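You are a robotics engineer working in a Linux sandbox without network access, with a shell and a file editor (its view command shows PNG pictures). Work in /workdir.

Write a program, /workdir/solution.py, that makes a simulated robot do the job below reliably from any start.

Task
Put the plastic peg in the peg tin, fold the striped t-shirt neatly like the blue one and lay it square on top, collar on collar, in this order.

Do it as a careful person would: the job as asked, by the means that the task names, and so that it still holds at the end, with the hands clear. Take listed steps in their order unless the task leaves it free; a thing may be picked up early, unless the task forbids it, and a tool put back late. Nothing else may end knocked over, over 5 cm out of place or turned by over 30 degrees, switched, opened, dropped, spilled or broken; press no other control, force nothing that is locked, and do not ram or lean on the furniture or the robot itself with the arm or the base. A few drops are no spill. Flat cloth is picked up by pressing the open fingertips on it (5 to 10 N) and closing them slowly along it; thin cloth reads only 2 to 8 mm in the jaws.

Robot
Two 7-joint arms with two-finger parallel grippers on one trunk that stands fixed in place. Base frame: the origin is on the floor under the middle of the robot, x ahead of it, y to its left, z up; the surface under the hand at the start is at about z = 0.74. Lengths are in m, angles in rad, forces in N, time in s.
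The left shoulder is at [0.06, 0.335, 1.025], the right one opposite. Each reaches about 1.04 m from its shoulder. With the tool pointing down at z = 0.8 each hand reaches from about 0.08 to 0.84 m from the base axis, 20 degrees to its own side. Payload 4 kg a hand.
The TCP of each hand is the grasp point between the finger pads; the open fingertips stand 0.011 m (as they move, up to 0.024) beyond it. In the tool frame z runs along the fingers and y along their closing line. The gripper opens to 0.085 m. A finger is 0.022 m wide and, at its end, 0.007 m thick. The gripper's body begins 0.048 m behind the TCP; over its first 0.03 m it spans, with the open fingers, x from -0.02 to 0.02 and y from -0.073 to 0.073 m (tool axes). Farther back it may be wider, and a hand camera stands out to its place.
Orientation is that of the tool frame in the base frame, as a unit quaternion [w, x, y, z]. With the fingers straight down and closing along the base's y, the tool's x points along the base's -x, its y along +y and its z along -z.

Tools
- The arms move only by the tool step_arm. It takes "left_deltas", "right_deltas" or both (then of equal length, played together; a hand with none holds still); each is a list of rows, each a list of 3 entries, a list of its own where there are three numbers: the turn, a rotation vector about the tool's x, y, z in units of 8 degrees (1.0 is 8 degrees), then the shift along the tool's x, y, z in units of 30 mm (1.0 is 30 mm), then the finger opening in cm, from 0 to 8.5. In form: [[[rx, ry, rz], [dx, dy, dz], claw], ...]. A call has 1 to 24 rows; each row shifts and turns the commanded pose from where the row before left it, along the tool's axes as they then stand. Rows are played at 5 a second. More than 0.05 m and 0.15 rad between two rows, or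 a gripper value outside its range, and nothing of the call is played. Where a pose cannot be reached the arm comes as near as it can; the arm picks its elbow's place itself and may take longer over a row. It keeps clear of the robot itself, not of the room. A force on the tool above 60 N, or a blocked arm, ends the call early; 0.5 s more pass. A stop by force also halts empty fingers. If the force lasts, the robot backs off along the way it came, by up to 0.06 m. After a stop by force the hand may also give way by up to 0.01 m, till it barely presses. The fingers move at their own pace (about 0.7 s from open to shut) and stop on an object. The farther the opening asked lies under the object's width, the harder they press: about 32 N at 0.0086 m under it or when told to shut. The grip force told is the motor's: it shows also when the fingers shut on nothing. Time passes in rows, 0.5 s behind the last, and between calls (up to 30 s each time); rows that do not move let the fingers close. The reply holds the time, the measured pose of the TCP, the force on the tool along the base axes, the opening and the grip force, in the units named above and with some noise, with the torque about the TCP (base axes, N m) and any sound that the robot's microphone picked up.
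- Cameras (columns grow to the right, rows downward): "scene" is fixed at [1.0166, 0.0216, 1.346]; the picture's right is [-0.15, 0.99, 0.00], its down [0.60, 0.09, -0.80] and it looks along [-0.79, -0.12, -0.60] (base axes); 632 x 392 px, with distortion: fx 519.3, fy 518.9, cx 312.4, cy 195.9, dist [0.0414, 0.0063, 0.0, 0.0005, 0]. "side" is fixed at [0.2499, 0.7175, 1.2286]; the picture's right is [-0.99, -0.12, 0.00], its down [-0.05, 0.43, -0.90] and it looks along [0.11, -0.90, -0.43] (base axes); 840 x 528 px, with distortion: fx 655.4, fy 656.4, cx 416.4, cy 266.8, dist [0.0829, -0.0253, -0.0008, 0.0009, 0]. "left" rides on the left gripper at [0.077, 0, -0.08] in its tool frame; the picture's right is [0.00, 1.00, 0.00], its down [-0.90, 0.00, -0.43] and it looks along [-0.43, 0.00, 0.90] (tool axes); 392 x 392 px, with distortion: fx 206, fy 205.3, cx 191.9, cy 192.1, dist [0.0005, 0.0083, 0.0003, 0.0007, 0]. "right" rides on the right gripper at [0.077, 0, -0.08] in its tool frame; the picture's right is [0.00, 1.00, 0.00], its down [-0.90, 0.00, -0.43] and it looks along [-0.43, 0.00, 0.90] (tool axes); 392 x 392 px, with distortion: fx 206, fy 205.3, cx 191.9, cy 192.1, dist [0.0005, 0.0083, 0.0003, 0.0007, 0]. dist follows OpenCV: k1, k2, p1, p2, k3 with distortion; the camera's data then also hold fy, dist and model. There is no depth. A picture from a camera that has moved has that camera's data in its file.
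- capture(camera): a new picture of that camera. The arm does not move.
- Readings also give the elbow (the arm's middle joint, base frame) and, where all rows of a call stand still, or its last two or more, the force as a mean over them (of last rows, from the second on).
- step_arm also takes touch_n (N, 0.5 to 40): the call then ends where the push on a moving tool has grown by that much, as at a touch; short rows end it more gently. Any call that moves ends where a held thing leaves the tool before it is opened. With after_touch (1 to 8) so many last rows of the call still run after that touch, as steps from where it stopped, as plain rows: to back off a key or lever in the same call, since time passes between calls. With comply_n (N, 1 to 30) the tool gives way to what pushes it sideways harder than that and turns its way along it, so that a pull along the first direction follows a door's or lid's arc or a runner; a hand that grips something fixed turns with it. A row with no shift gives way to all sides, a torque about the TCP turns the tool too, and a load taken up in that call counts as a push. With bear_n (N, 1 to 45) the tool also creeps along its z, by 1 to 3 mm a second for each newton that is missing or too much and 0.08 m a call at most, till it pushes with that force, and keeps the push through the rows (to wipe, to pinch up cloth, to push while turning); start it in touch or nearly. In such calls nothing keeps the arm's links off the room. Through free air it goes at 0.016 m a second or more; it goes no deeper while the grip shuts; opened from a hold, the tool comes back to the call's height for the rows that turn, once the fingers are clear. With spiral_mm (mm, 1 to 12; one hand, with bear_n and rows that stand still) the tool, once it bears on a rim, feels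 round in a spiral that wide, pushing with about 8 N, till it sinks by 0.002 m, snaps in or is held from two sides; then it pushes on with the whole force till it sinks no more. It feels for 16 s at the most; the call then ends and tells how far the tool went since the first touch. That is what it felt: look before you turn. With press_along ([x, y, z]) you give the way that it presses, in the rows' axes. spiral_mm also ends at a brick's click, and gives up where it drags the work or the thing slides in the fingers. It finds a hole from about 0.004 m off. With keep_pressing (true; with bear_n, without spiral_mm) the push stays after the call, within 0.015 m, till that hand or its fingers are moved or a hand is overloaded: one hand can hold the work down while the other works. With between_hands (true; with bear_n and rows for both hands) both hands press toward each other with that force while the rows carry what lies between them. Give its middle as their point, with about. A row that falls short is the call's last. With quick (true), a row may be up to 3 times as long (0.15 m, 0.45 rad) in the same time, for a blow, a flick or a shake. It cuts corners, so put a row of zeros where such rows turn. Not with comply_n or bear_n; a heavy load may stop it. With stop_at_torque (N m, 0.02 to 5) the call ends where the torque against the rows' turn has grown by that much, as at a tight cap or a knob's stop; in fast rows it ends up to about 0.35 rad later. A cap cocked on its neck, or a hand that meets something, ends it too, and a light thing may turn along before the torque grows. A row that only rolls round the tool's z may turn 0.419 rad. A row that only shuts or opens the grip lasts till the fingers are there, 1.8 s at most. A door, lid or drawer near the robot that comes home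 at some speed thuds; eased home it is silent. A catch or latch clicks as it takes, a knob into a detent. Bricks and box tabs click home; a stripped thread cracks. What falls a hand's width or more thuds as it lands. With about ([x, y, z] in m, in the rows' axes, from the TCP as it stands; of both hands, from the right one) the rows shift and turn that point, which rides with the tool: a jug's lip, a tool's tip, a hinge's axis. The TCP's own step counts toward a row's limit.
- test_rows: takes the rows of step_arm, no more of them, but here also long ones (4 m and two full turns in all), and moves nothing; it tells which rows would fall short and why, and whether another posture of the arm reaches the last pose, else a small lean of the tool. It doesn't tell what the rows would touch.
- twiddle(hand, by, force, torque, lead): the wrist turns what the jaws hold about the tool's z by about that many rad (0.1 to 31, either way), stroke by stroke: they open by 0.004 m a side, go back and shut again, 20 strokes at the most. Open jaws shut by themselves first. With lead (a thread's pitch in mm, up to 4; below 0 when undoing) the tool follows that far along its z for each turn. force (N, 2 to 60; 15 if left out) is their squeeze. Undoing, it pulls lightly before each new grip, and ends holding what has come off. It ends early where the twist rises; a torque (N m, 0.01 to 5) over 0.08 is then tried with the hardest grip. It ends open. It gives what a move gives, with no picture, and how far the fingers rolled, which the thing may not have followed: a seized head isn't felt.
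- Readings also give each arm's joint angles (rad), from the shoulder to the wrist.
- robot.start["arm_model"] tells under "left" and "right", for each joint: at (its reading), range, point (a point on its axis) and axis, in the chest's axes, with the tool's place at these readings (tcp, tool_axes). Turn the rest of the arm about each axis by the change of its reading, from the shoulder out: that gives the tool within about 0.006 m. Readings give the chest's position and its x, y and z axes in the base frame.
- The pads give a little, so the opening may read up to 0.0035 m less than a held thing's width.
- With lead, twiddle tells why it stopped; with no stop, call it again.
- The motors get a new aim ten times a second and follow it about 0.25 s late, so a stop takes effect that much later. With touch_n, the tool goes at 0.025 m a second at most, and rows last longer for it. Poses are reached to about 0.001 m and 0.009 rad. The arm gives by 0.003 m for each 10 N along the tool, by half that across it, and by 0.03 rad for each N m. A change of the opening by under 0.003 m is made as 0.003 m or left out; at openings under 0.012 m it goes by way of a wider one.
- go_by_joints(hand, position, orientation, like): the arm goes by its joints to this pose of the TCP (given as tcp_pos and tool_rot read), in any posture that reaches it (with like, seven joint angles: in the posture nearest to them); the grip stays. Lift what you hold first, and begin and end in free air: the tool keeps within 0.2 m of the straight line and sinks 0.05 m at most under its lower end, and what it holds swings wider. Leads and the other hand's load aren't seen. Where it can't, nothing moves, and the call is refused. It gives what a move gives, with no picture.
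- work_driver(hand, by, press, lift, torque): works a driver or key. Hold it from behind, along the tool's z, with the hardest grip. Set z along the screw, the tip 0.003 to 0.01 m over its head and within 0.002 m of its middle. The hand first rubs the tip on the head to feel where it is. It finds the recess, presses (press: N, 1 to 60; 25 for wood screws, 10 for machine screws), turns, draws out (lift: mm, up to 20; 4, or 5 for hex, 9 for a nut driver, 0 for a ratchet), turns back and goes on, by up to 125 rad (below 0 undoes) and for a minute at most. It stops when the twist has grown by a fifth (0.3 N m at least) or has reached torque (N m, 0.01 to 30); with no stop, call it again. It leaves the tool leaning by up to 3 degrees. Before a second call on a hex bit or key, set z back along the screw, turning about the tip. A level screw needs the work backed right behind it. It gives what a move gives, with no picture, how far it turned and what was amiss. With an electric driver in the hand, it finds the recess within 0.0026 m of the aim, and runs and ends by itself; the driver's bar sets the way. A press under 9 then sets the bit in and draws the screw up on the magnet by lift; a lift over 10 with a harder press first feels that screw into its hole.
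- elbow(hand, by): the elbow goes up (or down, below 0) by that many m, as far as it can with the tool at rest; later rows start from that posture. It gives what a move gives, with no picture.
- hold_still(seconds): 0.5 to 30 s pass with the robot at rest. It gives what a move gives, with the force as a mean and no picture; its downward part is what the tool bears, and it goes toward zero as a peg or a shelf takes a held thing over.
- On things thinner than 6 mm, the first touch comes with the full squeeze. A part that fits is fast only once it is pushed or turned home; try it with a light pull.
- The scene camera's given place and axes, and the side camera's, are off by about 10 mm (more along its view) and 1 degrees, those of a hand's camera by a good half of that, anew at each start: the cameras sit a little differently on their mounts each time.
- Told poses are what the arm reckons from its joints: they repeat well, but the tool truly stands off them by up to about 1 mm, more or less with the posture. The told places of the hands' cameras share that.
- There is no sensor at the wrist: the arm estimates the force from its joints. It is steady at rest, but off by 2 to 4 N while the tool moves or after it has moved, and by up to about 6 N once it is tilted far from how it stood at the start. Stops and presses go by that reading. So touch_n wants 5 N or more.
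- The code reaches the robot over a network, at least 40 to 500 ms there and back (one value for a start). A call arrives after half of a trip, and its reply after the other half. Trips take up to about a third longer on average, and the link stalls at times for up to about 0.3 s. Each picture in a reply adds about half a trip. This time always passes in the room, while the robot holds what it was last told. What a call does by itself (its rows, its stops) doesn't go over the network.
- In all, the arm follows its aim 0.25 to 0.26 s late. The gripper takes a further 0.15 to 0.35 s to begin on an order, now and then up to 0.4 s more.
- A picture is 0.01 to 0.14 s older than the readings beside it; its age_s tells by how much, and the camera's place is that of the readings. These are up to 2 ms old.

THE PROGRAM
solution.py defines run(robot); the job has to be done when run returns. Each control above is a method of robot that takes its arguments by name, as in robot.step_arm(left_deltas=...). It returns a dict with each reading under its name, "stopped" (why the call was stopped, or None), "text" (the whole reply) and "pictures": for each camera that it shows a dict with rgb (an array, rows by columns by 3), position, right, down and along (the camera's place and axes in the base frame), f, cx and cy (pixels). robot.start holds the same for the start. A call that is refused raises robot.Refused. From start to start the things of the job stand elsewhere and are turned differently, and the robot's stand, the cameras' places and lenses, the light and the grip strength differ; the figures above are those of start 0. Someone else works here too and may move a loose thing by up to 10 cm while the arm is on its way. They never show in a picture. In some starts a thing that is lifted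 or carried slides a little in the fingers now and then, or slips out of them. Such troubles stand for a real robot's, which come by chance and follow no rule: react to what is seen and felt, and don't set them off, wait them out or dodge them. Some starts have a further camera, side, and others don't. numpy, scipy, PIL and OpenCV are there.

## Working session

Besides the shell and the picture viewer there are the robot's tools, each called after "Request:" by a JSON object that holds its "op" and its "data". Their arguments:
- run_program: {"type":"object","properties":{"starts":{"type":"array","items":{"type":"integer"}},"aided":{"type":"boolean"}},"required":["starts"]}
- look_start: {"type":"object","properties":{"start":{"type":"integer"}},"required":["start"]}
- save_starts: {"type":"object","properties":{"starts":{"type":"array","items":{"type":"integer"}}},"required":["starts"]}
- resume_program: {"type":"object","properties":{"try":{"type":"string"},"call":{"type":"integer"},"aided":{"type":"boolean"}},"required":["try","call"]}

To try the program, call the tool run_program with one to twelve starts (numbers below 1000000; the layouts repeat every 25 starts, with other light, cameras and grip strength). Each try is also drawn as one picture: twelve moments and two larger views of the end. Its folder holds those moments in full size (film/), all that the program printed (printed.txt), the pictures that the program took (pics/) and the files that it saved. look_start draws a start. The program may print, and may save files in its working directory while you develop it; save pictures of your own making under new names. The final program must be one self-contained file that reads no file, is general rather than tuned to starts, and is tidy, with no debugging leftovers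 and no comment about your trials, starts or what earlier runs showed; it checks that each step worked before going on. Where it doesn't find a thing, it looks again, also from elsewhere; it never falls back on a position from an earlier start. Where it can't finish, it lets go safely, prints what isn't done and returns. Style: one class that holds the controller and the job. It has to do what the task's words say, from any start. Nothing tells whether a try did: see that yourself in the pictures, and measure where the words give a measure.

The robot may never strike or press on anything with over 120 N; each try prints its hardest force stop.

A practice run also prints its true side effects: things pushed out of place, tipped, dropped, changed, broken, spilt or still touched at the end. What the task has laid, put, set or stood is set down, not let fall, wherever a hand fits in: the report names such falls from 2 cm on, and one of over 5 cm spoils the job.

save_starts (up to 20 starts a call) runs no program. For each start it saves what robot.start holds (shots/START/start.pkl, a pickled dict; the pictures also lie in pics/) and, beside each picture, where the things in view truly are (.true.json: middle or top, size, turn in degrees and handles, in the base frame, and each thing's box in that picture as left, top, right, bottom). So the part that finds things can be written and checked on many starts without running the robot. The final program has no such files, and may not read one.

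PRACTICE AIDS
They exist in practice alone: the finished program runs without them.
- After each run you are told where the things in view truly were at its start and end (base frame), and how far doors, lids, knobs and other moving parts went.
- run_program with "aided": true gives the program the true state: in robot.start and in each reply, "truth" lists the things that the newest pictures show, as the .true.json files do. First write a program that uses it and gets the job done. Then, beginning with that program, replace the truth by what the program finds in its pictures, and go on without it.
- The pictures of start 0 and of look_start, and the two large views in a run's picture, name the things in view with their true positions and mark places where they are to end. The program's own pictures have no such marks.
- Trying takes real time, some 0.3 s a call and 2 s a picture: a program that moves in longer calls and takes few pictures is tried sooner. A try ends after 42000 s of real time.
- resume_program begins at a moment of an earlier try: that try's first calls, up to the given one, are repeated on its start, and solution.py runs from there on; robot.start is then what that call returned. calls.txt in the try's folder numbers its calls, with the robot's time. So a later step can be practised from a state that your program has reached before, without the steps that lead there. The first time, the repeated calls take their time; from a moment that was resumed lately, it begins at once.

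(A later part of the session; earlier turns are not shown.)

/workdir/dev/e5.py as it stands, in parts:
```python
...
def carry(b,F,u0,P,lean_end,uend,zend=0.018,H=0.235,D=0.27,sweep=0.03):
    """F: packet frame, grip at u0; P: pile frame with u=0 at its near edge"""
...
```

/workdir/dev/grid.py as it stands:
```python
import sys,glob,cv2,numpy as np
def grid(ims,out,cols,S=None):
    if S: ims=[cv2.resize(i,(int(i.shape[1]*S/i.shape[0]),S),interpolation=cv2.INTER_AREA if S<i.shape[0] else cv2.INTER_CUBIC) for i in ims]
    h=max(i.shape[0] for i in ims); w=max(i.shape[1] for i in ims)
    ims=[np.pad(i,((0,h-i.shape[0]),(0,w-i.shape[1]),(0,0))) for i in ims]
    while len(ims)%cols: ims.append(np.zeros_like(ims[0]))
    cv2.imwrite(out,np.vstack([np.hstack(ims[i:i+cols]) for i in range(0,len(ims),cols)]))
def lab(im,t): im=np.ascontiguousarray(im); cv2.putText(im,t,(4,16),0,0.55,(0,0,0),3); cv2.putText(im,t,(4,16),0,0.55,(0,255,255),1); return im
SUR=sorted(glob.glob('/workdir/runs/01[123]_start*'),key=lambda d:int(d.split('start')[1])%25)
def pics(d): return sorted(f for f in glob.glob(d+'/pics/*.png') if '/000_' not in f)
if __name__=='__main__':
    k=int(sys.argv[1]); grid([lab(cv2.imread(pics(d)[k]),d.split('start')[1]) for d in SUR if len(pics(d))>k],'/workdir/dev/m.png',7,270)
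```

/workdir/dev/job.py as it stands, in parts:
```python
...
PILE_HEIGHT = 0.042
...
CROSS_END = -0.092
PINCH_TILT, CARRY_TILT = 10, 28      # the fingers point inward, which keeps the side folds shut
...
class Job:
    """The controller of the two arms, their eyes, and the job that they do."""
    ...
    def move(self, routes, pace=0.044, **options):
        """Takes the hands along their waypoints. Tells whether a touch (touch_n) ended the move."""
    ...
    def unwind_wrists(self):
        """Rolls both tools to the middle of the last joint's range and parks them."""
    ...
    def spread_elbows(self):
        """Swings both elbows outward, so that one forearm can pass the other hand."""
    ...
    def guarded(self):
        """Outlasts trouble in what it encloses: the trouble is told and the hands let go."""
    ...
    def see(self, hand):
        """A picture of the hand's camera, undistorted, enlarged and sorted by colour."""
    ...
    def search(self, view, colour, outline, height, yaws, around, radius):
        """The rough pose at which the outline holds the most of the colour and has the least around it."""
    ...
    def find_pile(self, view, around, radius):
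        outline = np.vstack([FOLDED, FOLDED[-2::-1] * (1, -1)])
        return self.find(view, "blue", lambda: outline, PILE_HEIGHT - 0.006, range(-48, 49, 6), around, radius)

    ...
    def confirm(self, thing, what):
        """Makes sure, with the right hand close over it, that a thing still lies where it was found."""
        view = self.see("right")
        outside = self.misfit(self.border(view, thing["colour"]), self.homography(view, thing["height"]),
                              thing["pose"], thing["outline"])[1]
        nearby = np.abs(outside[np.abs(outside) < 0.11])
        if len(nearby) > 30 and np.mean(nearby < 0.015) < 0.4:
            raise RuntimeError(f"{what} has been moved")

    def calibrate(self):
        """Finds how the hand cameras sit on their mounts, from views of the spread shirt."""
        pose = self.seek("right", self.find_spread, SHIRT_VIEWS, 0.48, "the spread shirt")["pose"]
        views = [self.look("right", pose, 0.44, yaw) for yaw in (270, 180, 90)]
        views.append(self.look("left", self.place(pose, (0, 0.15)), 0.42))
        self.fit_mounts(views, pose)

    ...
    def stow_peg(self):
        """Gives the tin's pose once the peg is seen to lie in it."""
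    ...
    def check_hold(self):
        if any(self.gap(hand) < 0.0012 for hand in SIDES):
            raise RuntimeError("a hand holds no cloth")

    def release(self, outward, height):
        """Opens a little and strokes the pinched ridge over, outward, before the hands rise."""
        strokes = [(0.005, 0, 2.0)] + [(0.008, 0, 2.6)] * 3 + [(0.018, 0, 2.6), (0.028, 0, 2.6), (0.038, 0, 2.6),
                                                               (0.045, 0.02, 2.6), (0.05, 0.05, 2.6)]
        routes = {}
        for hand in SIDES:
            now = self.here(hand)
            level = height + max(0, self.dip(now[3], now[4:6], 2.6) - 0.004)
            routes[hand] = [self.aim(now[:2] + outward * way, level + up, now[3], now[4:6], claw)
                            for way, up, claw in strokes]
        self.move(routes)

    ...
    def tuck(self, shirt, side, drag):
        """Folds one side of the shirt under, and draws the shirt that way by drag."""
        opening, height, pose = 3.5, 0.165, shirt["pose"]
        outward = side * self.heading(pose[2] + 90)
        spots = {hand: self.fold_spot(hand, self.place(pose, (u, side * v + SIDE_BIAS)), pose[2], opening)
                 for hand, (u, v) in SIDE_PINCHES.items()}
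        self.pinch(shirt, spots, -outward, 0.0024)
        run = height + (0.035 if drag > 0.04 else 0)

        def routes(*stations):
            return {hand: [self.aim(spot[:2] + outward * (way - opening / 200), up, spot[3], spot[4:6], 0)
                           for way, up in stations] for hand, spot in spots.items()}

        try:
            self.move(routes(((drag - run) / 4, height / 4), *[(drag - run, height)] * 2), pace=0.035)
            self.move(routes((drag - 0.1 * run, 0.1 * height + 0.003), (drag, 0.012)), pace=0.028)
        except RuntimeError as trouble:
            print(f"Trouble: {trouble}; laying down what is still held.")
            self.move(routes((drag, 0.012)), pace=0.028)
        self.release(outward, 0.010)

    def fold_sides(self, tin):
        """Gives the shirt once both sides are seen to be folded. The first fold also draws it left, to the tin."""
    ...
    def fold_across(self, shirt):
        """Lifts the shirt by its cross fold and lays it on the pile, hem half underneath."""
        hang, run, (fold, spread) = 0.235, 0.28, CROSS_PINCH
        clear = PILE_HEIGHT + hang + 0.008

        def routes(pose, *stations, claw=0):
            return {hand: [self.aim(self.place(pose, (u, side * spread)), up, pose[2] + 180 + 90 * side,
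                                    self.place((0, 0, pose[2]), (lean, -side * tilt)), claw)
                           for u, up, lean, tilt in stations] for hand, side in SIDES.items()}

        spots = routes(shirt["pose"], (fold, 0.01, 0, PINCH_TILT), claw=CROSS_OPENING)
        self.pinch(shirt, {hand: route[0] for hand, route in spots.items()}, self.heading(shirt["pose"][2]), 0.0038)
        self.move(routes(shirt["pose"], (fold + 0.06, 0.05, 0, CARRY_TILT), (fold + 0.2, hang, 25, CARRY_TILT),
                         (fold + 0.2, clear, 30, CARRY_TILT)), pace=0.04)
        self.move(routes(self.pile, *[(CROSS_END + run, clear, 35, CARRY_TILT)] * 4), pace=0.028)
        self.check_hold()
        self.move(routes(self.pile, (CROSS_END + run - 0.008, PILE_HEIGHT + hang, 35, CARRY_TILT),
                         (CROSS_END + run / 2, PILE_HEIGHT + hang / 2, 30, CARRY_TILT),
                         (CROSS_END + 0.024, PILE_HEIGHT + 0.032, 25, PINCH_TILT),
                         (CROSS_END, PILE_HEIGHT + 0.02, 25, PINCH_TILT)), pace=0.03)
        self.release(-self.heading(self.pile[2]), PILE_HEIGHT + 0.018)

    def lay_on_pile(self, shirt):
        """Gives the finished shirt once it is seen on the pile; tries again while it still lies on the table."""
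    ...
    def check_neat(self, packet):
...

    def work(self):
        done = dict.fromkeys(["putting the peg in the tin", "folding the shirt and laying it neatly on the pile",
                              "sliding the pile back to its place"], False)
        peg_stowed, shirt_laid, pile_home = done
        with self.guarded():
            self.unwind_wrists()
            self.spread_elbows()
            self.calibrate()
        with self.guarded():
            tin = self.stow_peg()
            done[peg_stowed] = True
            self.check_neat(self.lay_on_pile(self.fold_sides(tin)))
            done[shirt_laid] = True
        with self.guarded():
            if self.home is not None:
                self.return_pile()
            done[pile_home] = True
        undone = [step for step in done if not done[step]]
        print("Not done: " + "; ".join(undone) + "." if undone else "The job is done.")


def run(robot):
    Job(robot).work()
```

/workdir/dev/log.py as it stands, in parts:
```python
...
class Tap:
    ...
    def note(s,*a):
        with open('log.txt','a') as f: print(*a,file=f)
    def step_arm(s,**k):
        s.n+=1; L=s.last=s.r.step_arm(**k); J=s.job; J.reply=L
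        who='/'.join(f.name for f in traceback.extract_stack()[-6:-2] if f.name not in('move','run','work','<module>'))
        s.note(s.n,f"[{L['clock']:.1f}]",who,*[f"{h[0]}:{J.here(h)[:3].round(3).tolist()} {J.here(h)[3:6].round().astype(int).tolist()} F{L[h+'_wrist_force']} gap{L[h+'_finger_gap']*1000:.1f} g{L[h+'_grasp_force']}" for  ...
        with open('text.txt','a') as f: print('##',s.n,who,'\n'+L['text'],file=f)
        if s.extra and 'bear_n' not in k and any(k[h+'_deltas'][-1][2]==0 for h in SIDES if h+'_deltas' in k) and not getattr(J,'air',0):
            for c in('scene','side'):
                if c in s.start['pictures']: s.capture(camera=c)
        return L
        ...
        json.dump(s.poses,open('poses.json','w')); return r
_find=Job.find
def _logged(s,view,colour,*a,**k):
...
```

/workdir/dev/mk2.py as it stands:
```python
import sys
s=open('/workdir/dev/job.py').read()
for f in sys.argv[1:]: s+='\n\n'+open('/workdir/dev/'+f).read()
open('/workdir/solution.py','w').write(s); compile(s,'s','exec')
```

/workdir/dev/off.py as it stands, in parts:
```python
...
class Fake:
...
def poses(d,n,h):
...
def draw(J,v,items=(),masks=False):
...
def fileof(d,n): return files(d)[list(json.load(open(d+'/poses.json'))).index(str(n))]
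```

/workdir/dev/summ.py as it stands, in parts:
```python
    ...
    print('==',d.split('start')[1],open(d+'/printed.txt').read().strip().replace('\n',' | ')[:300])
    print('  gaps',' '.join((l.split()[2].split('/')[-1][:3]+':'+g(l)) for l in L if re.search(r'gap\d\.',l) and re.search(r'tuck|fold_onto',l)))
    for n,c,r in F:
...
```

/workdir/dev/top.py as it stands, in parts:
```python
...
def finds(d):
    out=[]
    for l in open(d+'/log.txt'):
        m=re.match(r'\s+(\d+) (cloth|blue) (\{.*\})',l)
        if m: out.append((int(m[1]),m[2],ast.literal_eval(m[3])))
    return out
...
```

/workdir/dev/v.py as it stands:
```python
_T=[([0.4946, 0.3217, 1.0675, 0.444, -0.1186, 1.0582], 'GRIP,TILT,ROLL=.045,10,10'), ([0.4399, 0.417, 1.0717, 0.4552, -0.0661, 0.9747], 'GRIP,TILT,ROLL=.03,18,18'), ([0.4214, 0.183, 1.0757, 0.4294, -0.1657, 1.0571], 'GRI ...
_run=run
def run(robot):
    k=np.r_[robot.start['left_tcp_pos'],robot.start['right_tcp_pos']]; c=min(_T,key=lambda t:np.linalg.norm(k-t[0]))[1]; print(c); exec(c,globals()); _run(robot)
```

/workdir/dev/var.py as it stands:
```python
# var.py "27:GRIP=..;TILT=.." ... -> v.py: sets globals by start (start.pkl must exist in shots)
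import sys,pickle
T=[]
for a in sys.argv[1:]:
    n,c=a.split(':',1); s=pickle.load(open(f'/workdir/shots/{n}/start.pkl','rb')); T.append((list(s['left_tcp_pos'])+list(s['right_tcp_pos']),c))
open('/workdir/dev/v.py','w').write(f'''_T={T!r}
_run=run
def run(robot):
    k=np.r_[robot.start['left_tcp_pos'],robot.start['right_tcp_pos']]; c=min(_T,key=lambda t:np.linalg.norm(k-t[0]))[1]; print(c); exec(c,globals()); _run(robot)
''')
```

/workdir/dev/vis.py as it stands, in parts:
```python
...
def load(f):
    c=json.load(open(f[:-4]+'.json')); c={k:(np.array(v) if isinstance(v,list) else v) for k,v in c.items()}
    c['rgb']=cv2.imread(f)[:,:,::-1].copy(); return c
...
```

```bash
cd /workdir/dev; cat > ed.py <<'E'
class Ed:
    def __init__(s,f='/workdir/dev/job.py'): s.f=f; s.s=open(f).read()
    def rep(s,a,b,n=1):
        assert s.s.count(a)==n,(s.s.count(a),a); s.s=s.s.replace(a,b)
    def between(s,a,b,new):
        assert s.s.count(a)==1,(s.s.count(a),a)
        i=s.s.index(a); j=s.s.index(b,i) if b else len(s.s); s.s=s.s[:i]+new+s.s[j:]
    def save(s): compile(s.s,'x','exec'); open(s.f,'w').write(s.s)
E
python3 - <<'E'
from ed import Ed
e=Ed()
e.between('    def work(self):','def run(robot)','''    def work(self):
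        undone = ["putting the peg in the tin", "folding the shirt and laying it neatly on the pile"]
        with self.guarded():
            self.unwind_wrists()
            self.spread_elbows()
            self.calibrate()
        with self.guarded():
            tin = self.stow_peg()
            undone.pop(0)
            self.check_neat(self.lay_on_pile(self.fold_sides(tin)))
            undone.pop(0)
        if self.home is not None:
            for step, what in ((self.return_pile, "sliding the pile back to its place"),
                               (self.stow_peg, "making sure that the peg is still in the tin")):
                undone.append(what)
                with self.guarded():
                    step()
                    undone.pop()
        print("Not done: " + "; ".join(undone) + "." if undone else "The job is done.")


''')
e.rep('np.mean(nearby < 0.015) < 0.4','np.mean(nearby < 0.02) < 0.4')
e.rep('''    def release(self''','''    def carry(self, routes, pace):
        """Moves the pinched cloth, and goes on after a stop if both hands still hold it."""
        try:
            self.move(routes, pace)
        except RuntimeError:
            self.check_hold()
            self.move({hand: route[-1:] for hand, route in routes.items()}, pace)
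        self.check_hold()

    def release(self''')
e.rep('self.move(routes(((drag - run) / 4','self.carry(routes(((drag - run) / 4')
e.rep('self.move(routes((drag - 0.1 * run','self.carry(routes((drag - 0.1 * run')
e.between('        self.move(routes(shirt["pose"], (fold + 0.06','        self.release(-self.heading','''        self.carry(routes(shirt["pose"], (fold + 0.06, 0.05, 0, CARRY_TILT), (fold + 0.2, hang, 25, CARRY_TILT),
                          (fold + 0.2, clear, 30, CARRY_TILT)), pace=0.04)
        self.carry(routes(self.pile, *[(CROSS_END + run, clear, 35, CARRY_TILT)] * 4), pace=0.028)
        self.carry(routes(self.pile, (CROSS_END + run - 0.008, PILE_HEIGHT + hang, 35, CARRY_TILT),
                          (CROSS_END + run / 2, PILE_HEIGHT + hang / 2, 30, CARRY_TILT),
                          (CROSS_END + 0.024, PILE_HEIGHT + 0.032, 25, PINCH_TILT),
                          (CROSS_END, PILE_HEIGHT + 0.02, 25, PINCH_TILT)), pace=0.03)
''')
e.save()
e=Ed('log.py')
e.between('_find=Job.find','def run(robot)','''def _sizes(r):
    o=r['outline']
    if r['colour']!='cloth' or len(o)==17: return []
    return [o[0,1],o[1,1]] if len(o)==14 else [o[0,1],o[1,1],o[0,0],o[5,1]]
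def _wrap(name):
    f=getattr(Job,name)
    def g(s,*a,**k):
        r=f(s,*a,**k)
        s.robot.note('   ',s.robot.n,r['colour'] if r else name,r and {k:np.round(v,3).tolist() for k,v in dict(pose=r['pose'],sizes=_sizes(r),seen=r['seen'],ragged=r['ragged'],reach=list(r['reach'].values())).items()}); return r
    setattr(Job,name,g)
for _n in('find_shirt','find_packet','find_pile','find_tin','find_peg'): _wrap(_n)
_confirm=Job.confirm
def _conf(s,thing,what):
    m=s.misfit; got=[]
    def spy(*a): r=m(*a); got.append(r[1]); return r
    s.misfit=spy
    try: _confirm(s,thing,what)
    finally:
        del s.misfit; o=np.abs(got[0]); o=o[o<.11]; s.robot.note('    confirm',len(o),[round(float(np.mean(o<t)),2) for t in(.01,.02)] if len(o) else '')
Job.confirm=_conf
''')
e.rep("'move','run','work','<module>'","'move','run','work','<module>','carry'")
e.save()
E
cat > t2.py <<'E'
# all logged shirt / pile / packet views again through the present finders
from top import *
import glob,time
for d in sorted(glob.glob('../runs/019*')+glob.glob('../runs/021*')):
    print(d[-8:],end=' ')
    for n,c,r in finds(d)[1:]:
        J=job.Job(Fake()); P=json.load(open(d+'/poses.json'))[str(n)]; J.mount={k:np.array(v) for k,v in P['mount'].items()}
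        v=see(J,fileof(d,n)); around=np.array(r['pose'][:2])+(0.03,-0.04); t=time.time()
        pk=len(r['sizes'])==4 and r['sizes'][2]>-.1
        q=(J.find_pile if c=='blue' else J.find_packet if pk else J.find_shirt)(v,around+((.11,0) if pk else 0),.26)
        print(f"[{len(q['outline'])} d{1000*np.linalg.norm(q['pose'][:2]-r['pose'][:2]):.0f} s{q['seen']:.2f} r{1000*q['ragged']:.0f} {1000*q['reach'][1]:.0f}/{1000*q['reach'][-1]:.0f}]",end='')
    print(round(time.time()-t,1))
E
python3 t2.py
```

```text
start100 [17 d0 s0.89 r5 257/255][14 d1 s0.96 r7 87/256][11 d0 s1.00 r2 89/88][15 d0 s0.82 r1 88/88][15 d0 s1.00 r2 88/88][11 d0 s1.00 r3 102/105]0.2
start106 [17 d0 s1.00 r2 254/255][14 d0 s0.95 r6 83/255][11 d0 s1.00 r7 84/88][15 d1 s0.62 r1 87/88][15 d0 s0.95 r2 88/88][11 d0 s1.00 r3 98/100][11 d0 s0.98 r3 98/100]0.3
start111 [17 d1 s0.94 r3 255/256][14 d0 s0.96 r2 84/256][11 d0 s1.00 r4 86/87][15 d0 s1.00 r1 89/89][15 d1 s1.00 r1 88/88][11 d1 s0.97 r3 103/103]0.3
start114 [17 d0 s0.88 r4 257/256][14 d1 s0.96 r7 87/256][11 d0 s1.00 r10 89/83][15 d0 s0.87 r2 88/88][15 d0 s1.00 r2 88/88][11 d0 s1.00 r4 105/106][11 d0 s1.00 r3 106/106]0.2
start120 [17 d1 s0.93 r4 256/256][14 d0 s0.96 r5 88/256][11 d5 s1.00 r5 83/86][15 d0 s0.71 r1 88/88][15 d0 s1.00 r1 88/88][11 d0 s1.00 r4 105/109][11 d0 s0.99 r4 107/108]0.3
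_start16 [17 d1 s0.87 r2 255/255][14 d0 s0.97 r5 86/257][11 d0 s1.00 r8 88/91][15 d0 s0.70 r3 88/88][15 d0 s1.00 r2 88/88][11 d0 s1.00 r6 102/101][11 d0 s1.00 r4 101/101]0.3
_start19 [17 d0 s0.98 r3 255/256][14 d1 s0.95 r11 84/255][11 d0 s1.00 r6 82/85][15 d0 s0.82 r1 87/88][15 d0 s0.99 r1 87/87][11 d0 s1.00 r2 89/90][11 d0 s1.00 r2 89/90]0.3
_start22 [17 d0 s0.89 r4 255/255][14 d1 s0.95 r4 85/255][11 d0 s1.00 r4 83/87][15 d1 s0.79 r2 87/88][15 d0 s1.00 r2 88/88][11 d0 s0.99 r2 97/97][11 d1 s0.98 r3 94/97]0.3
_start27 [17 d0 s0.79 r4 256/256][14 d0 s0.90 r3 87/256][11 d1 s0.92 r4 86/88][15 d0 s0.95 r1 88/88][15 d1 s1.00 r2 88/88][11 d0 s0.99 r2 96/99][11 d0 s0.99 r2 96/99]0.3
_start28 [17 d0 s0.88 r4 255/256][14 d0 s0.95 r6 92/256][11 d1 s0.97 r11 84/92][15 d0 s0.80 r2 89/89][15 d0 s1.00 r2 88/88][11 d0 s0.99 r3 96/94][11 d0 s1.00 r3 95/94]0.3
_start38 [17 d0 s0.91 r2 255/255][14 d0 s0.95 r6 84/256][11 d1 s1.00 r4 89/88][15 d0 s0.78 r2 88/88][15 d0 s0.94 r1 87/87][11 d0 s1.00 r2 99/101][11 d0 s1.00 r2 99/101]0.3
```

```bash
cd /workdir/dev
python3 - <<'E'
from ed import Ed
e=Ed('summ.py'); e.rep("tuck|fold_onto","tuck|fold_across")
e.rep("""    print(); print('  push',[re.search(r'F\\[.*?\\]',l)[0] for l in L if '/slide' in l][2::4],""","""    print(); print('  confirm',[l.split('confirm')[1].strip() for l in L if 'confirm' in l],'push',[re.search(r'F\\[.*?\\]',l)[0] for l in L if '/slide' in l][2::4],""")
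e.rep("[:300]","[:600]"); e.save()
E
python3 var.py "26:pass" "29:pass" "30:CARRY_TILT=38" "32:CARRY_TILT=38" "33:SIDE_PINCHES={'left':(.173,.083),'right':(-.193,.095)};CROSS_PINCH=(.004,.058);PINCH_TILT,CARRY_TILT=5,34" "34:SIDE_PINCHES={'left':(.173,.076),'right':(-.193,.098)};PINCH_TILT,CARRY_TILT=20,34"; python3 mk2.py log.py v.py
```

```text
(no output)
```

Request:
{"op": "run_program", "data": {"starts": [26,29,30,32,33,34], "aided": true}}

```text
start 26: the program ran to its end; ended at 190 s after 104 calls; force stops 0; side effects: none; picture: runs/022_start26/film.png
truly, at the start (base frame, m): plastic peg middle [0.267, 0.069, 0.748], turned 43.0 degrees; peg tin top [0.414, 0.136, 0.744], turned -97.0 degrees; striped t-shirt middle [0.493, -0.215, 0.742], its own corners (two of the hem, then the upper outer ends) [[0.253, -0.061, 0.742], [0.271, -0.393, 0.742], [0.621, -0.461, 0.743], [0.595, 0.043, 0.743]], the middle of its top edge [0.696, -0.204, 0.742], 100% lying open; peg tin middle [0.414, 0.136, 0.76], turned -97.0 degrees; washing basket middle [0.82, 0.21, 0.81], turned -90.0 degrees; folded blue t-shirt middle [0.43, -0.62, 0.771], turned -115.0 degrees; folded red t-shirt middle [0.428, -0.611, 0.75], turned -118.0 degrees
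truly, at the end (base frame, m): plastic peg middle [0.415, 0.136, 0.752], turned 173.0 degrees; peg tin top [0.414, 0.136, 0.744], turned -97.0 degrees; striped t-shirt middle [0.423, -0.611, 0.796], its own corners (two of the hem, then the upper outer ends) [[0.53, -0.634, 0.785], [0.496, -0.696, 0.788], [0.482, -0.589, 0.803], [0.486, -0.565, 0.807]], the middle of its top edge [0.519, -0.668, 0.784], 27% lying open; peg tin middle [0.414, 0.136, 0.76], turned -97.0 degrees; folded blue t-shirt middle [0.429, -0.616, 0.771], turned -116.0 degrees; folded red t-shirt middle [0.425, -0.611, 0.75], turned -116.0 degrees
pass
The shirt is within 0.5 cm of the pile's size, 0.8 cm of its edges and 2 degrees of square; 0.3 cm stick out.
The job is done.

start 29: the program ran to its end; ended at 214 s after 112 calls; force stops 0; side effects: none; picture: runs/022_start29/film.png
truly, at the start (base frame, m): plastic peg middle [0.387, 0.102, 0.748], turned 35.0 degrees; peg tin top [0.569, 0.235, 0.744], turned -106.0 degrees; striped t-shirt middle [0.593, -0.115, 0.742], its own corners (two of the hem, then the upper outer ends) [[0.353, 0.039, 0.742], [0.37, -0.293, 0.742], [0.721, -0.361, 0.743], [0.695, 0.143, 0.743]], the middle of its top edge [0.796, -0.104, 0.742], 100% lying open; peg tin middle [0.569, 0.235, 0.76], turned -106.0 degrees; folded blue t-shirt middle [0.586, -0.499, 0.771], turned -84.0 degrees; folded red t-shirt middle [0.586, -0.492, 0.75], turned -86.0 degrees
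truly, at the end (base frame, m): plastic peg middle [0.571, 0.23, 0.752], turned -15.0 degrees; peg tin top [0.569, 0.235, 0.744], turned -106.0 degrees; striped t-shirt middle [0.573, -0.493, 0.796], its own corners (two of the hem, then the upper outer ends) [[0.673, -0.428, 0.788], [0.678, -0.544, 0.788], [0.609, -0.451, 0.804], [0.614, -0.428, 0.81]], the middle of its top edge [0.683, -0.497, 0.783], 28% lying open; folded blue t-shirt middle [0.581, -0.496, 0.771], turned -85.0 degrees; folded red t-shirt middle [0.583, -0.494, 0.75], turned -86.0 degrees; peg tin middle [0.569, 0.235, 0.76], turned -106.0 degrees
pass
Trouble: the pile has been moved.
Trouble: the pile has been moved.
The shirt is within 1.4 cm of the pile's size, 1.1 cm of its edges and 2 degrees of square; 0.5 cm stick out.
The job is done.

start 30: the program ran to its end; ended at 251 s after 114 calls; force stops 0; side effects: none; picture: runs/022_start30/film.png
truly, at the start (base frame, m): plastic peg middle [0.316, 0.157, 0.748], turned 45.0 degrees; peg tin top [0.476, 0.141, 0.744], turned -76.0 degrees; striped t-shirt middle [0.468, -0.21, 0.742], its own corners (two of the hem, then the upper outer ends) [[0.228, -0.056, 0.742], [0.246, -0.389, 0.742], [0.596, -0.456, 0.743], [0.569, 0.048, 0.743]], the middle of its top edge [0.671, -0.199, 0.742], 100% lying open; peg tin middle [0.476, 0.141, 0.76], turned -76.0 degrees; washing basket middle [0.82, 0.21, 0.81], turned -90.0 degrees
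truly, at the end (base frame, m): plastic peg middle [0.478, 0.141, 0.752], turned 14.0 degrees; peg tin top [0.476, 0.141, 0.744], turned -76.0 degrees; striped t-shirt middle [0.498, -0.647, 0.798], its own corners (two of the hem, then the upper outer ends) [[0.597, -0.596, 0.788], [0.605, -0.677, 0.791], [0.53, -0.608, 0.807], [0.528, -0.588, 0.818]], the middle of its top edge [0.606, -0.649, 0.784], 27% lying open; peg tin middle [0.476, 0.141, 0.76], turned -76.0 degrees; folded blue t-shirt middle [0.506, -0.649, 0.771], turned -82.0 degrees; folded red t-shirt middle [0.506, -0.644, 0.75], turned -82.0 degrees
CARRY_TILT=38
The shirt is within 1.0 cm of the pile's size, 0.9 cm of its edges and 1 degrees of square; 0.7 cm stick out.
The job is done.

start 32: the program ran to its end; ended at 140 s after 84 calls; force stops 0; side effects: none; picture: runs/022_start32/film.png
truly, at the start (base frame, m): plastic peg middle [0.336, 0.26, 0.748], turned -121.0 degrees; peg tin top [0.522, 0.252, 0.744], turned -102.0 degrees; striped t-shirt middle [0.543, -0.115, 0.742], its own corners (two of the hem, then the upper outer ends) [[0.303, 0.039, 0.742], [0.32, -0.293, 0.742], [0.671, -0.361, 0.743], [0.645, 0.143, 0.743]], the middle of its top edge [0.746, -0.104, 0.742], 100% lying open; peg tin middle [0.522, 0.252, 0.76], turned -102.0 degrees; washing basket middle [0.87, 0.31, 0.81], turned -90.0 degrees
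truly, at the end (base frame, m): plastic peg middle [0.522, 0.251, 0.752], turned 168.0 degrees; peg tin top [0.522, 0.252, 0.744], turned -102.0 degrees; striped t-shirt middle [0.541, -0.018, 0.748], its own corners (two of the hem, then the upper outer ends) [[0.308, -0.012, 0.742], [0.318, -0.095, 0.742], [0.634, 0.031, 0.748], [0.63, 0.049, 0.763]], the middle of its top edge [0.74, -0.007, 0.742], 50% lying open; peg tin middle [0.522, 0.252, 0.76], turned -102.0 degrees; folded blue t-shirt middle [0.518, -0.493, 0.771], turned -78.0 degrees; folded red t-shirt middle [0.517, -0.484, 0.75], turned -80.0 degrees; washing basket middle [0.87, 0.31, 0.81], turned -90.0 degrees
CARRY_TILT=38
Trouble: the pile has been moved.
Trouble: the pile has been moved.
Trouble: the pile has been moved.
Trouble: the pile has been moved.
Trouble: the pile would not slide.
Not done: folding the shirt and laying it neatly on the pile.

start 33: the program ran to its end; ended at 239 s after 111 calls; force stops 0; side effects: none; picture: runs/022_start33/film.png
truly, at the start (base frame, m): plastic peg middle [0.423, 0.097, 0.748], turned 16.0 degrees; peg tin top [0.567, 0.167, 0.744], turned -96.0 degrees; striped t-shirt middle [0.593, -0.165, 0.742], its own corners (two of the hem, then the upper outer ends) [[0.353, -0.011, 0.742], [0.37, -0.343, 0.742], [0.721, -0.411, 0.743], [0.695, 0.093, 0.743]], the middle of its top edge [0.796, -0.154, 0.742], 100% lying open; peg tin middle [0.567, 0.167, 0.76], turned -96.0 degrees; folded blue t-shirt middle [0.584, -0.628, 0.771], turned -104.0 degrees; folded red t-shirt middle [0.583, -0.627, 0.75], turned -106.0 degrees
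truly, at the end (base frame, m): plastic peg middle [0.566, 0.167, 0.752], turned -6.0 degrees; peg tin top [0.567, 0.167, 0.744], turned -96.0 degrees; striped t-shirt middle [0.571, -0.617, 0.796], its own corners (two of the hem, then the upper outer ends) [[0.678, -0.561, 0.783], [0.66, -0.694, 0.788], [0.634, -0.593, 0.807], [0.617, -0.647, 0.794]], the middle of its top edge [0.678, -0.646, 0.783], 29% lying open; peg tin middle [0.567, 0.167, 0.76], turned -96.0 degrees; folded blue t-shirt middle [0.575, -0.624, 0.771], turned -105.0 degrees; folded red t-shirt middle [0.573, -0.627, 0.75], turned -105.0 degrees
SIDE_PINCHES={'left':(.173,.083),'right':(-.193,.095)};CROSS_PINCH=(.004,.058);PINCH_TILT,CARRY_TILT=5,34
Trouble: the pile has been moved.
Trouble: the pile has been moved.
The shirt is within 3.0 cm of the pile's size, 2.2 cm of its edges and 2 degrees of square; 0.4 cm stick out.
Trouble: the shirt does not lie neatly.
Not done: folding the shirt and laying it neatly on the pile.

start 34: the program ran to its end; ended at 151 s after 86 calls; force stops 0; side effects: none; picture: runs/022_start34/film.png
truly, at the start (base frame, m): plastic peg middle [0.357, 0.154, 0.748], turned 25.0 degrees; peg tin top [0.535, 0.153, 0.744], turned -79.0 degrees; striped t-shirt middle [0.543, -0.215, 0.742], its own corners (two of the hem, then the upper outer ends) [[0.303, -0.061, 0.742], [0.321, -0.393, 0.742], [0.671, -0.461, 0.743], [0.645, 0.043, 0.743]], the middle of its top edge [0.746, -0.204, 0.742], 100% lying open; peg tin middle [0.535, 0.153, 0.76], turned -79.0 degrees
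truly, at the end (base frame, m): plastic peg middle [0.538, 0.154, 0.752], turned 11.0 degrees; peg tin top [0.535, 0.153, 0.744], turned -79.0 degrees; striped t-shirt middle [0.527, -0.037, 0.748], its own corners (two of the hem, then the upper outer ends) [[0.294, -0.033, 0.742], [0.308, -0.128, 0.742], [0.621, 0.014, 0.749], [0.606, 0.03, 0.763]], the middle of its top edge [0.726, -0.015, 0.742], 50% lying open; folded blue t-shirt middle [0.517, -0.63, 0.771], turned -74.0 degrees; folded red t-shirt middle [0.516, -0.621, 0.75], turned -77.0 degrees; peg tin middle [0.535, 0.153, 0.76], turned -79.0 degrees; washing basket middle [0.87, 0.21, 0.81], turned -90.0 degrees
SIDE_PINCHES={'left':(.173,.076),'right':(-.193,.098)};PINCH_TILT,CARRY_TILT=20,34
Trouble: the pile has been moved.
Trouble: the pile has been moved.
Trouble: the pile has been moved.
Trouble: the pile has been moved.
Trouble: the pile would not slide.
Not done: folding the shirt and laying it neatly on the pile.
```

```bash
cd /workdir/dev; python3 summ.py ../runs/022_start* | cut -c1-330 | grep -v "^=="; grep -n -A3 -E "slide|confirm" ../runs/022_start32/log.txt | cut -c1-170 | sed -n '9,32p'; python3 top.py m.png ../runs/022_start{26,29,30,33}
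```

```text
  gaps pin:3.2/3.8 tuc:3.2/3.8 tuc:3.2/3.8 pin:2.8/4.6 tuc:2.8/4.6 tuc:2.8/4.6 pin:8.0/6.3 fol:7.3/5.9 fol:7.3/5.3 fol:7.3/5.3
   49 [98, 71] seen 0.976 rag 0.002;   63 [96, 76, -210, -2] seen 1.0 rag 0.008;   89 [86, 96, 2, -4] seen 1.0 rag 0.003;   91 [86, 96, 2, -3] seen 1.0 rag 0.003;   98 [86, 96, 2, -4] seen 1.0 rag 0.003;
  confirm ['258 [1.0, 1.0]', '249 [1.0, 1.0]', '157 [0.1, 0.52]', '360 [1.0, 1.0]', '230 [0.98, 1.0]'] push ['F[-0.5, -0.7, -0.1]', 'F[-0.3, 0.3, -0.7]'] []
  TRUE corners [[-100, -84], [-98, 85], [103, -86], [94, 89]] neck [104, -7] mid [-8, 2] hem [[99, 28], [95, -43]] top 35
  gaps pin:3.2/3.6 tuc:3.2/3.6 tuc:3.2/3.6 pin:3.2/2.7 tuc:3.2/2.7 tuc:3.2/2.7 pin:6.5/6.8 fol:6.0/6.5 fol:5.6/6.5 fol:5.6/6.5
   49 [95, 70] seen 0.964 rag 0.004;   63 [92, 84, -211, -4] seen 0.993 rag 0.01;   99 [87, 101, 1, -7] seen 1.0 rag 0.005;   101 [87, 101, 2, -7] seen 1.0 rag 0.005;   108 [87, 101, 2, -7] seen 1.0 rag 0.004;
  confirm ['244 [0.98, 0.98]', '230 [1.0, 1.0]', '262 [0.16, 0.37]', '252 [0.13, 0.39]', '238 [0.17, 0.42]', '366 [0.92, 1.0]', '427 [1.0, 1.0]'] push ['F[-0.8, 0.4, -0.4]', 'F[0.6, -0.9, -1.2]'] []
  TRUE corners [[-100, -86], [-103, 86], [98, -98], [99, 88]] neck [102, -10] mid [-8, 4] hem [[98, 60], [92, -56]] top 36
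  gaps pin:3.3/6.3 tuc:3.3/3.6 tuc:3.3/3.9 pin:2.7/3.9 tuc:2.7/3.9 tuc:2.7/3.9 pin:8.4/6.3 fol:3.9/6.0 fol:3.9/6.0 fol:3.9/6.0
   59 [94, 72] seen 0.946 rag 0.005;   73 [93, 79, -208, -5] seen 0.943 rag 0.012;   99 [83, 100, 6, -8] seen 1.0 rag 0.007;   101 [84, 99, 6, -8] seen 1.0 rag 0.007;   108 [83, 100, 7, -8] seen 1.0 rag 0.007;
  confirm ['257 [1.0, 1.0]', '200 [1.0, 1.0]', '205 [0.41, 0.46]', '353 [0.92, 1.0]', '427 [0.95, 1.0]'] push ['F[-0.2, -1.6, -0.6]', 'F[-0.2, 2.0, 1.1]'] []
  TRUE corners [[-101, -88], [-102, 82], [92, -100], [94, 93]] neck [99, -14] mid [-8, 3] hem [[97, 40], [94, -42]] top 41
  gaps pin:3.1/4.8 tuc:3.1/4.8 tuc:3.1/4.8 pin:3.9/3.1 tuc:3.6/3.1 tuc:3.9/3.1
   47 [96, 74] seen 0.96 rag 0.003;   61 [94, 78, -208, -2] seen 1.0 rag 0.01;
  confirm ['251 [1.0, 1.0]', '246 [1.0, 1.0]', '243 [0.28, 0.35]', '276 [0.24, 0.31]', '232 [0.27, 0.37]', '245 [0.27, 0.35]'] push ['F[-0.2, -0.1, 1.0]'] []
  TRUE corners [[-113, 380], [-92, 576], [311, 359], [324, 509]] neck [318, 429] mid [121, 460] hem [[-105, 514], [-113, 431]] top -13
  gaps pin:3.1/3.7 tuc:3.1/3.7 tuc:3.1/3.7 pin:4.1/3.7 tuc:4.1/3.7 tuc:4.1/3.7 pin:8.2/8.8 fol:7.1/5.4 fol:7.1/5.4 fol:6.8/5.1
   47 [94, 76] seen 0.964 rag 0.003;   61 [89, 85, -209, -5] seen 1.0 rag 0.007;   97 [86, 110, 4, -5] seen 1.0 rag 0.004;   100 [86, 110, 4, -4] seen 1.0 rag 0.004;   107 [86, 110, 4, -4] seen 1.0 rag 0.003;
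  confirm ['235 [1.0, 1.0]', '231 [1.0, 1.0]', '212 [0.13, 0.39]', '230 [0.11, 0.4]', '209 [0.14, 0.42]', '353 [0.98, 1.0]', '443 [1.0, 1.0]'] push ['F[1.1, 1.4, 0.1]', 'F[1.8, 1.7, -0.2]'] []
  TRUE corners [[-95, -89], [-108, 81], [99, -91], [89, 111]] neck [105, 5] mid [-6, 6] hem [[83, 88], [100, -46]] top 40
  gaps pin:4.9/4.9 tuc:4.3/4.9 tuc:4.3/4.9 pin:4.1/4.1 tuc:4.1/4.1 tuc:4.1/4.1
   49 [89, 68] seen 0.96 rag 0.008;   63 [93, 78, -207, -1] seen 1.0 rag 0.008;
  confirm ['245 [1.0, 1.0]', '236 [1.0, 1.0]', '238 [0.3, 0.39]', '205 [0.32, 0.4]', '285 [0.24, 0.34]', '245 [0.3, 0.37]'] push ['F[-0.7, 0.3, 1.2]'] []
  TRUE corners [[-57, 486], [-35, 683], [355, 457], [377, 612]] neck [370, 534] mid [173, 567] hem [[-50, 635], [-63, 540]] top -13
43-52 [87.9] fold_sides/tuck/pinch l:[0.711, -0.062, 0.747] [186, 28, 3] F[-1.8, -2.7, 8.2] gap3.9 g4.1 r:[0.346, -0.118, 0.742] [186, 3, 0] F[1.2, -1.4, 7.7] gap3.1 g33.
--
51:64 [107.3] lay_on_pile/fetch_pile/slide r:[0.527, -0.629, 0.812] [103, -1, 5] F[-0.7, -0.6, 1.7] gap85.1 g0.1 
52:    confirm 243 [0.28, 0.35]
53-66 [109.3] fetch_pile/__exit__/guarded/let_go l:[0.5, 0.321, 0.98] [180, 20, 0] F[-0.9, 0.1, 2.1] gap84.8 g0.0 r:[0.527, -0.629, 0.86] [103, -1, 5] F[-0.3, -0.8, 1.4] 
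54-67 [112.2] fetch_pile/see_pile/seek/look l:[0.501, 0.32, 0.98] [180, 20, 0] F[0.4, 1.6, -0.5] gap84.8 g0.1 r:[0.468, -0.495, 1.02] [180, 14, 0] F[0.2, -0.1, 1.6] gap85
55-    68 blue {'pose': [0.518, -0.494, 12.972], 'sizes': [], 'seen': 0.988, 'ragged': 0.002, 'reach': [0.088, 0.088]}
56:69 [115.6] lay_on_pile/fetch_pile/slide r:[0.528, -0.629, 0.811] [103, -1, 5] F[-0.6, 1.0, 1.6] gap85.1 g0.0 
57:    confirm 276 [0.24, 0.31]
58-71 [117.6] fetch_pile/__exit__/guarded/let_go l:[0.501, 0.32, 0.98] [180, 20, 0] F[0.0, 1.8, -0.9] gap84.8 g0.1 r:[0.529, -0.629, 0.86] [103, -1, 5] F[0.5, 0.8, 1.4] g
59-72 [120.3] fetch_pile/see_pile/seek/look l:[0.499, 0.319, 0.979] [180, 20, 0] F[-0.1, 1.1, 1.1] gap84.8 g0.1 r:[0.469, -0.494, 1.021] [180, 14, 0] F[0.5, 0.0, 1.0] gap
60-    73 blue {'pose': [0.518, -0.493, 12.982], 'sizes': [], 'seen': 0.992, 'ragged': 0.002, 'reach': [0.088, 0.088]}
61:74 [123.7] lay_on_pile/fetch_pile/slide r:[0.528, -0.628, 0.809] [103, -1, 5] F[-0.2, -0.1, 1.0] gap85.1 g0.0 
62:    confirm 232 [0.27, 0.37]
63-76 [126.5] fetch_pile/__exit__/guarded/let_go l:[0.5, 0.319, 0.979] [180, 20, 0] F[-1.5, 1.1, -0.9] gap84.8 g0.1 r:[0.528, -0.627, 0.86] [103, -1, 5] F[-0.4, 0.9, 1.5]
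64-77 [129.3] fetch_pile/see_pile/seek/look l:[0.5, 0.32, 0.981] [180, 20, 0] F[0.5, 0.3, -0.2] gap84.8 g0.1 r:[0.469, -0.493, 1.02] [180, 14, 0] F[-0.2, 0.3, 2.1] gap85.
65-    78 blue {'pose': [0.519, -0.494, 13.014], 'sizes': [], 'seen': 0.988, 'ragged': 0.002, 'reach': [0.088, 0.088]}
66:79 [132.6] lay_on_pile/fetch_pile/slide r:[0.531, -0.629, 0.812] [103, -1, 5] F[-0.9, 0.2, 1.6] gap85.1 g0.1 
67:    confirm 245 [0.27, 0.35]
68-81 [134.5] fetch_pile/__exit__/guarded/let_go l:[0.5, 0.32, 0.981] [180, 20, 0] F[-1.7, -1.4, 0.8] gap84.8 g0.1 r:[0.53, -0.629, 0.86] [103, -1, 5] F[-0.9, -0.4, 0.8] 
69-82 [138.0] fetch_pile/see_pile/seek/look l:[0.5, 0.321, 0.98] [180, 20, 0] F[-1.5, 1.7, 0.9] gap84.8 g0.0 r:[0.47, -0.494, 1.021] [180, 14, 0] F[0.4, 0.7, 3.0] gap85.1
70-    83 blue {'pose': [0.519, -0.494, 13.025], 'sizes': [], 'seen': 0.992, 'ragged': 0.002, 'reach': [0.088, 0.088]}
```

View /workdir/dev/m.png

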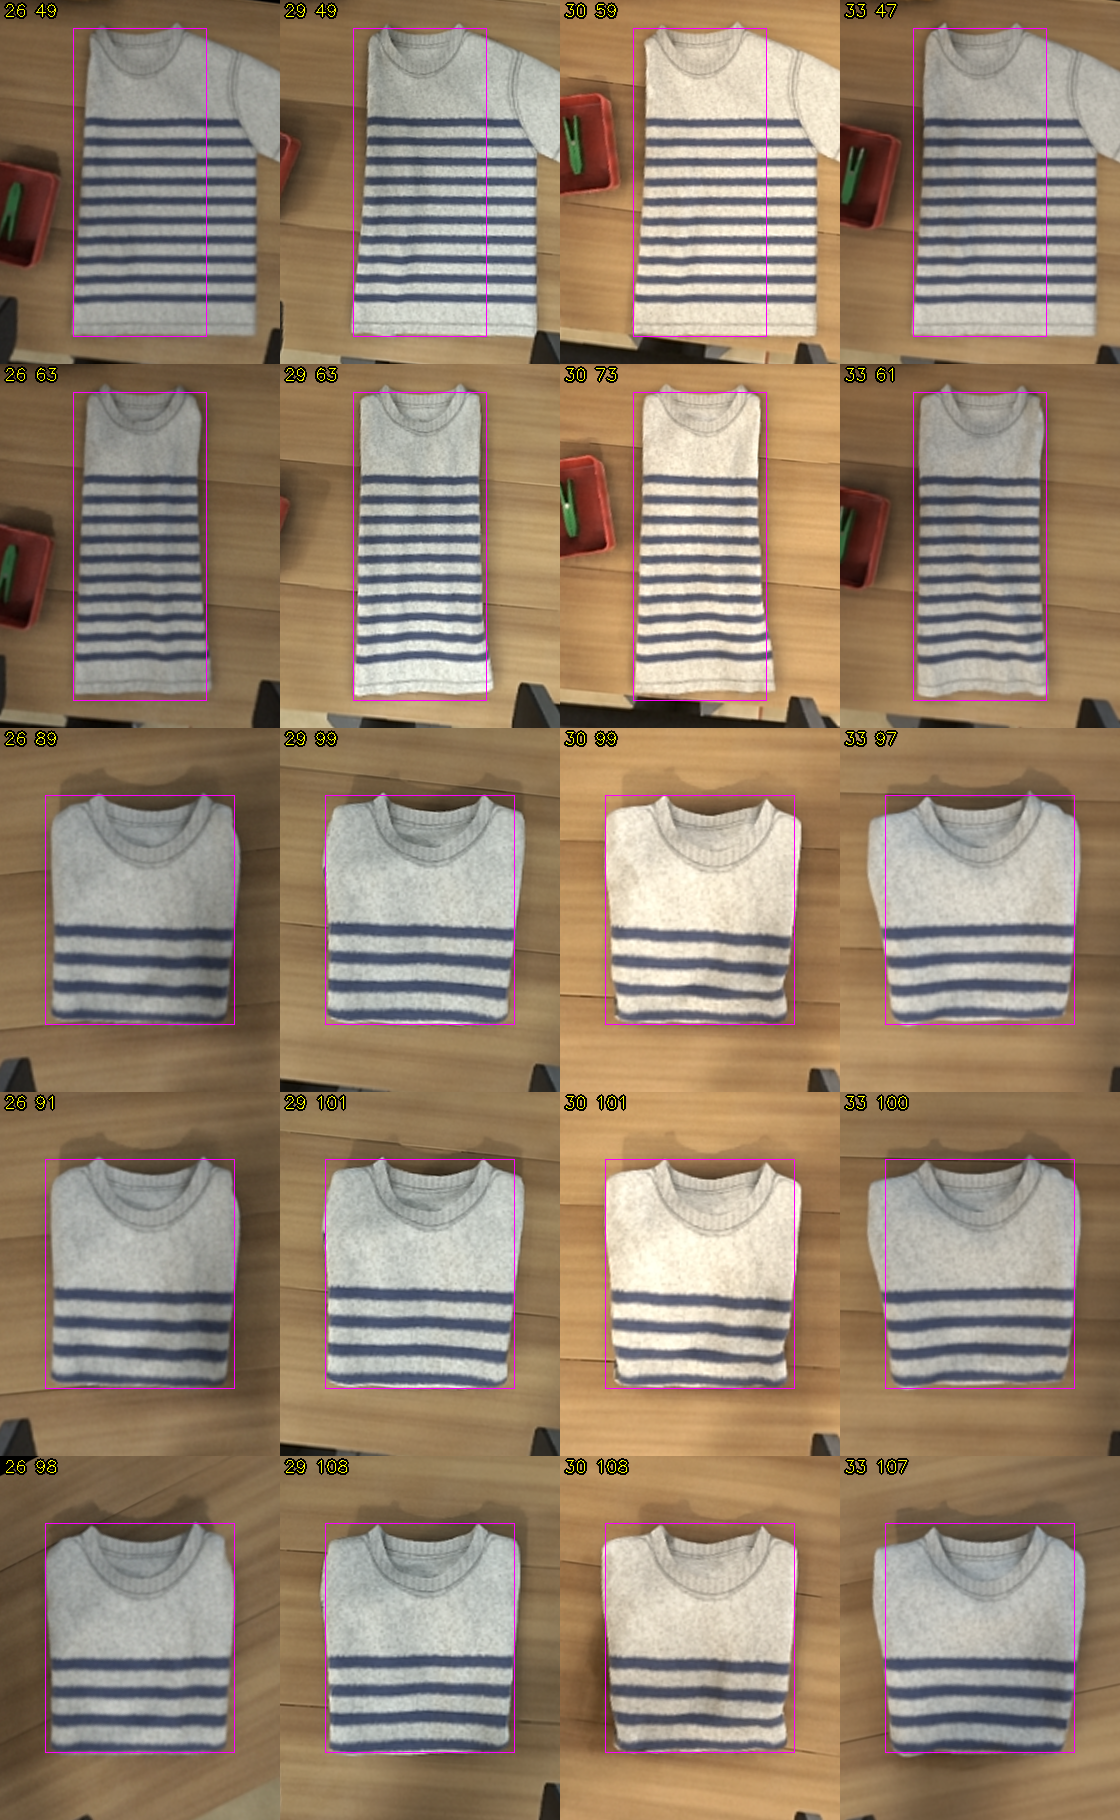

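```bash
cd /workdir/dev; cat > t1.py <<'E'
from top import *
ims=[]
for d,n,m in (('../runs/022_start32',65,63),('../runs/022_start32',70,68)):
    J=job.Job(Fake()); PP=json.load(open(d+'/poses.json')); P=PP[str(n)]; J.mount={k:np.array(v) for k,v in P['mount'].items()}
    r=J.find_pile(see(J,fileof(d,m)),(.52,-.49),.2); v=see(J,fileof(d,n)); print(v['eye'],P['right_tcp_pos'],load(fileof(d,n)).get('age_s'))
    ims+=[draw(J,v,[(r,r['outline'],r['height'])]),draw(J,v,[(r,r['outline'],r['height'])],True)]
grid([cv2.resize(i,None,fx=.5,fy=.5) for i in ims],'m.png',4)
E
python3 t1.py
```

```text
[ 0.5455 -0.7118  0.9089] [0.5276, -0.6307, 0.8358] 0.092
[ 0.547  -0.7125  0.9082] [0.529, -0.6314, 0.8352] 0.076
```

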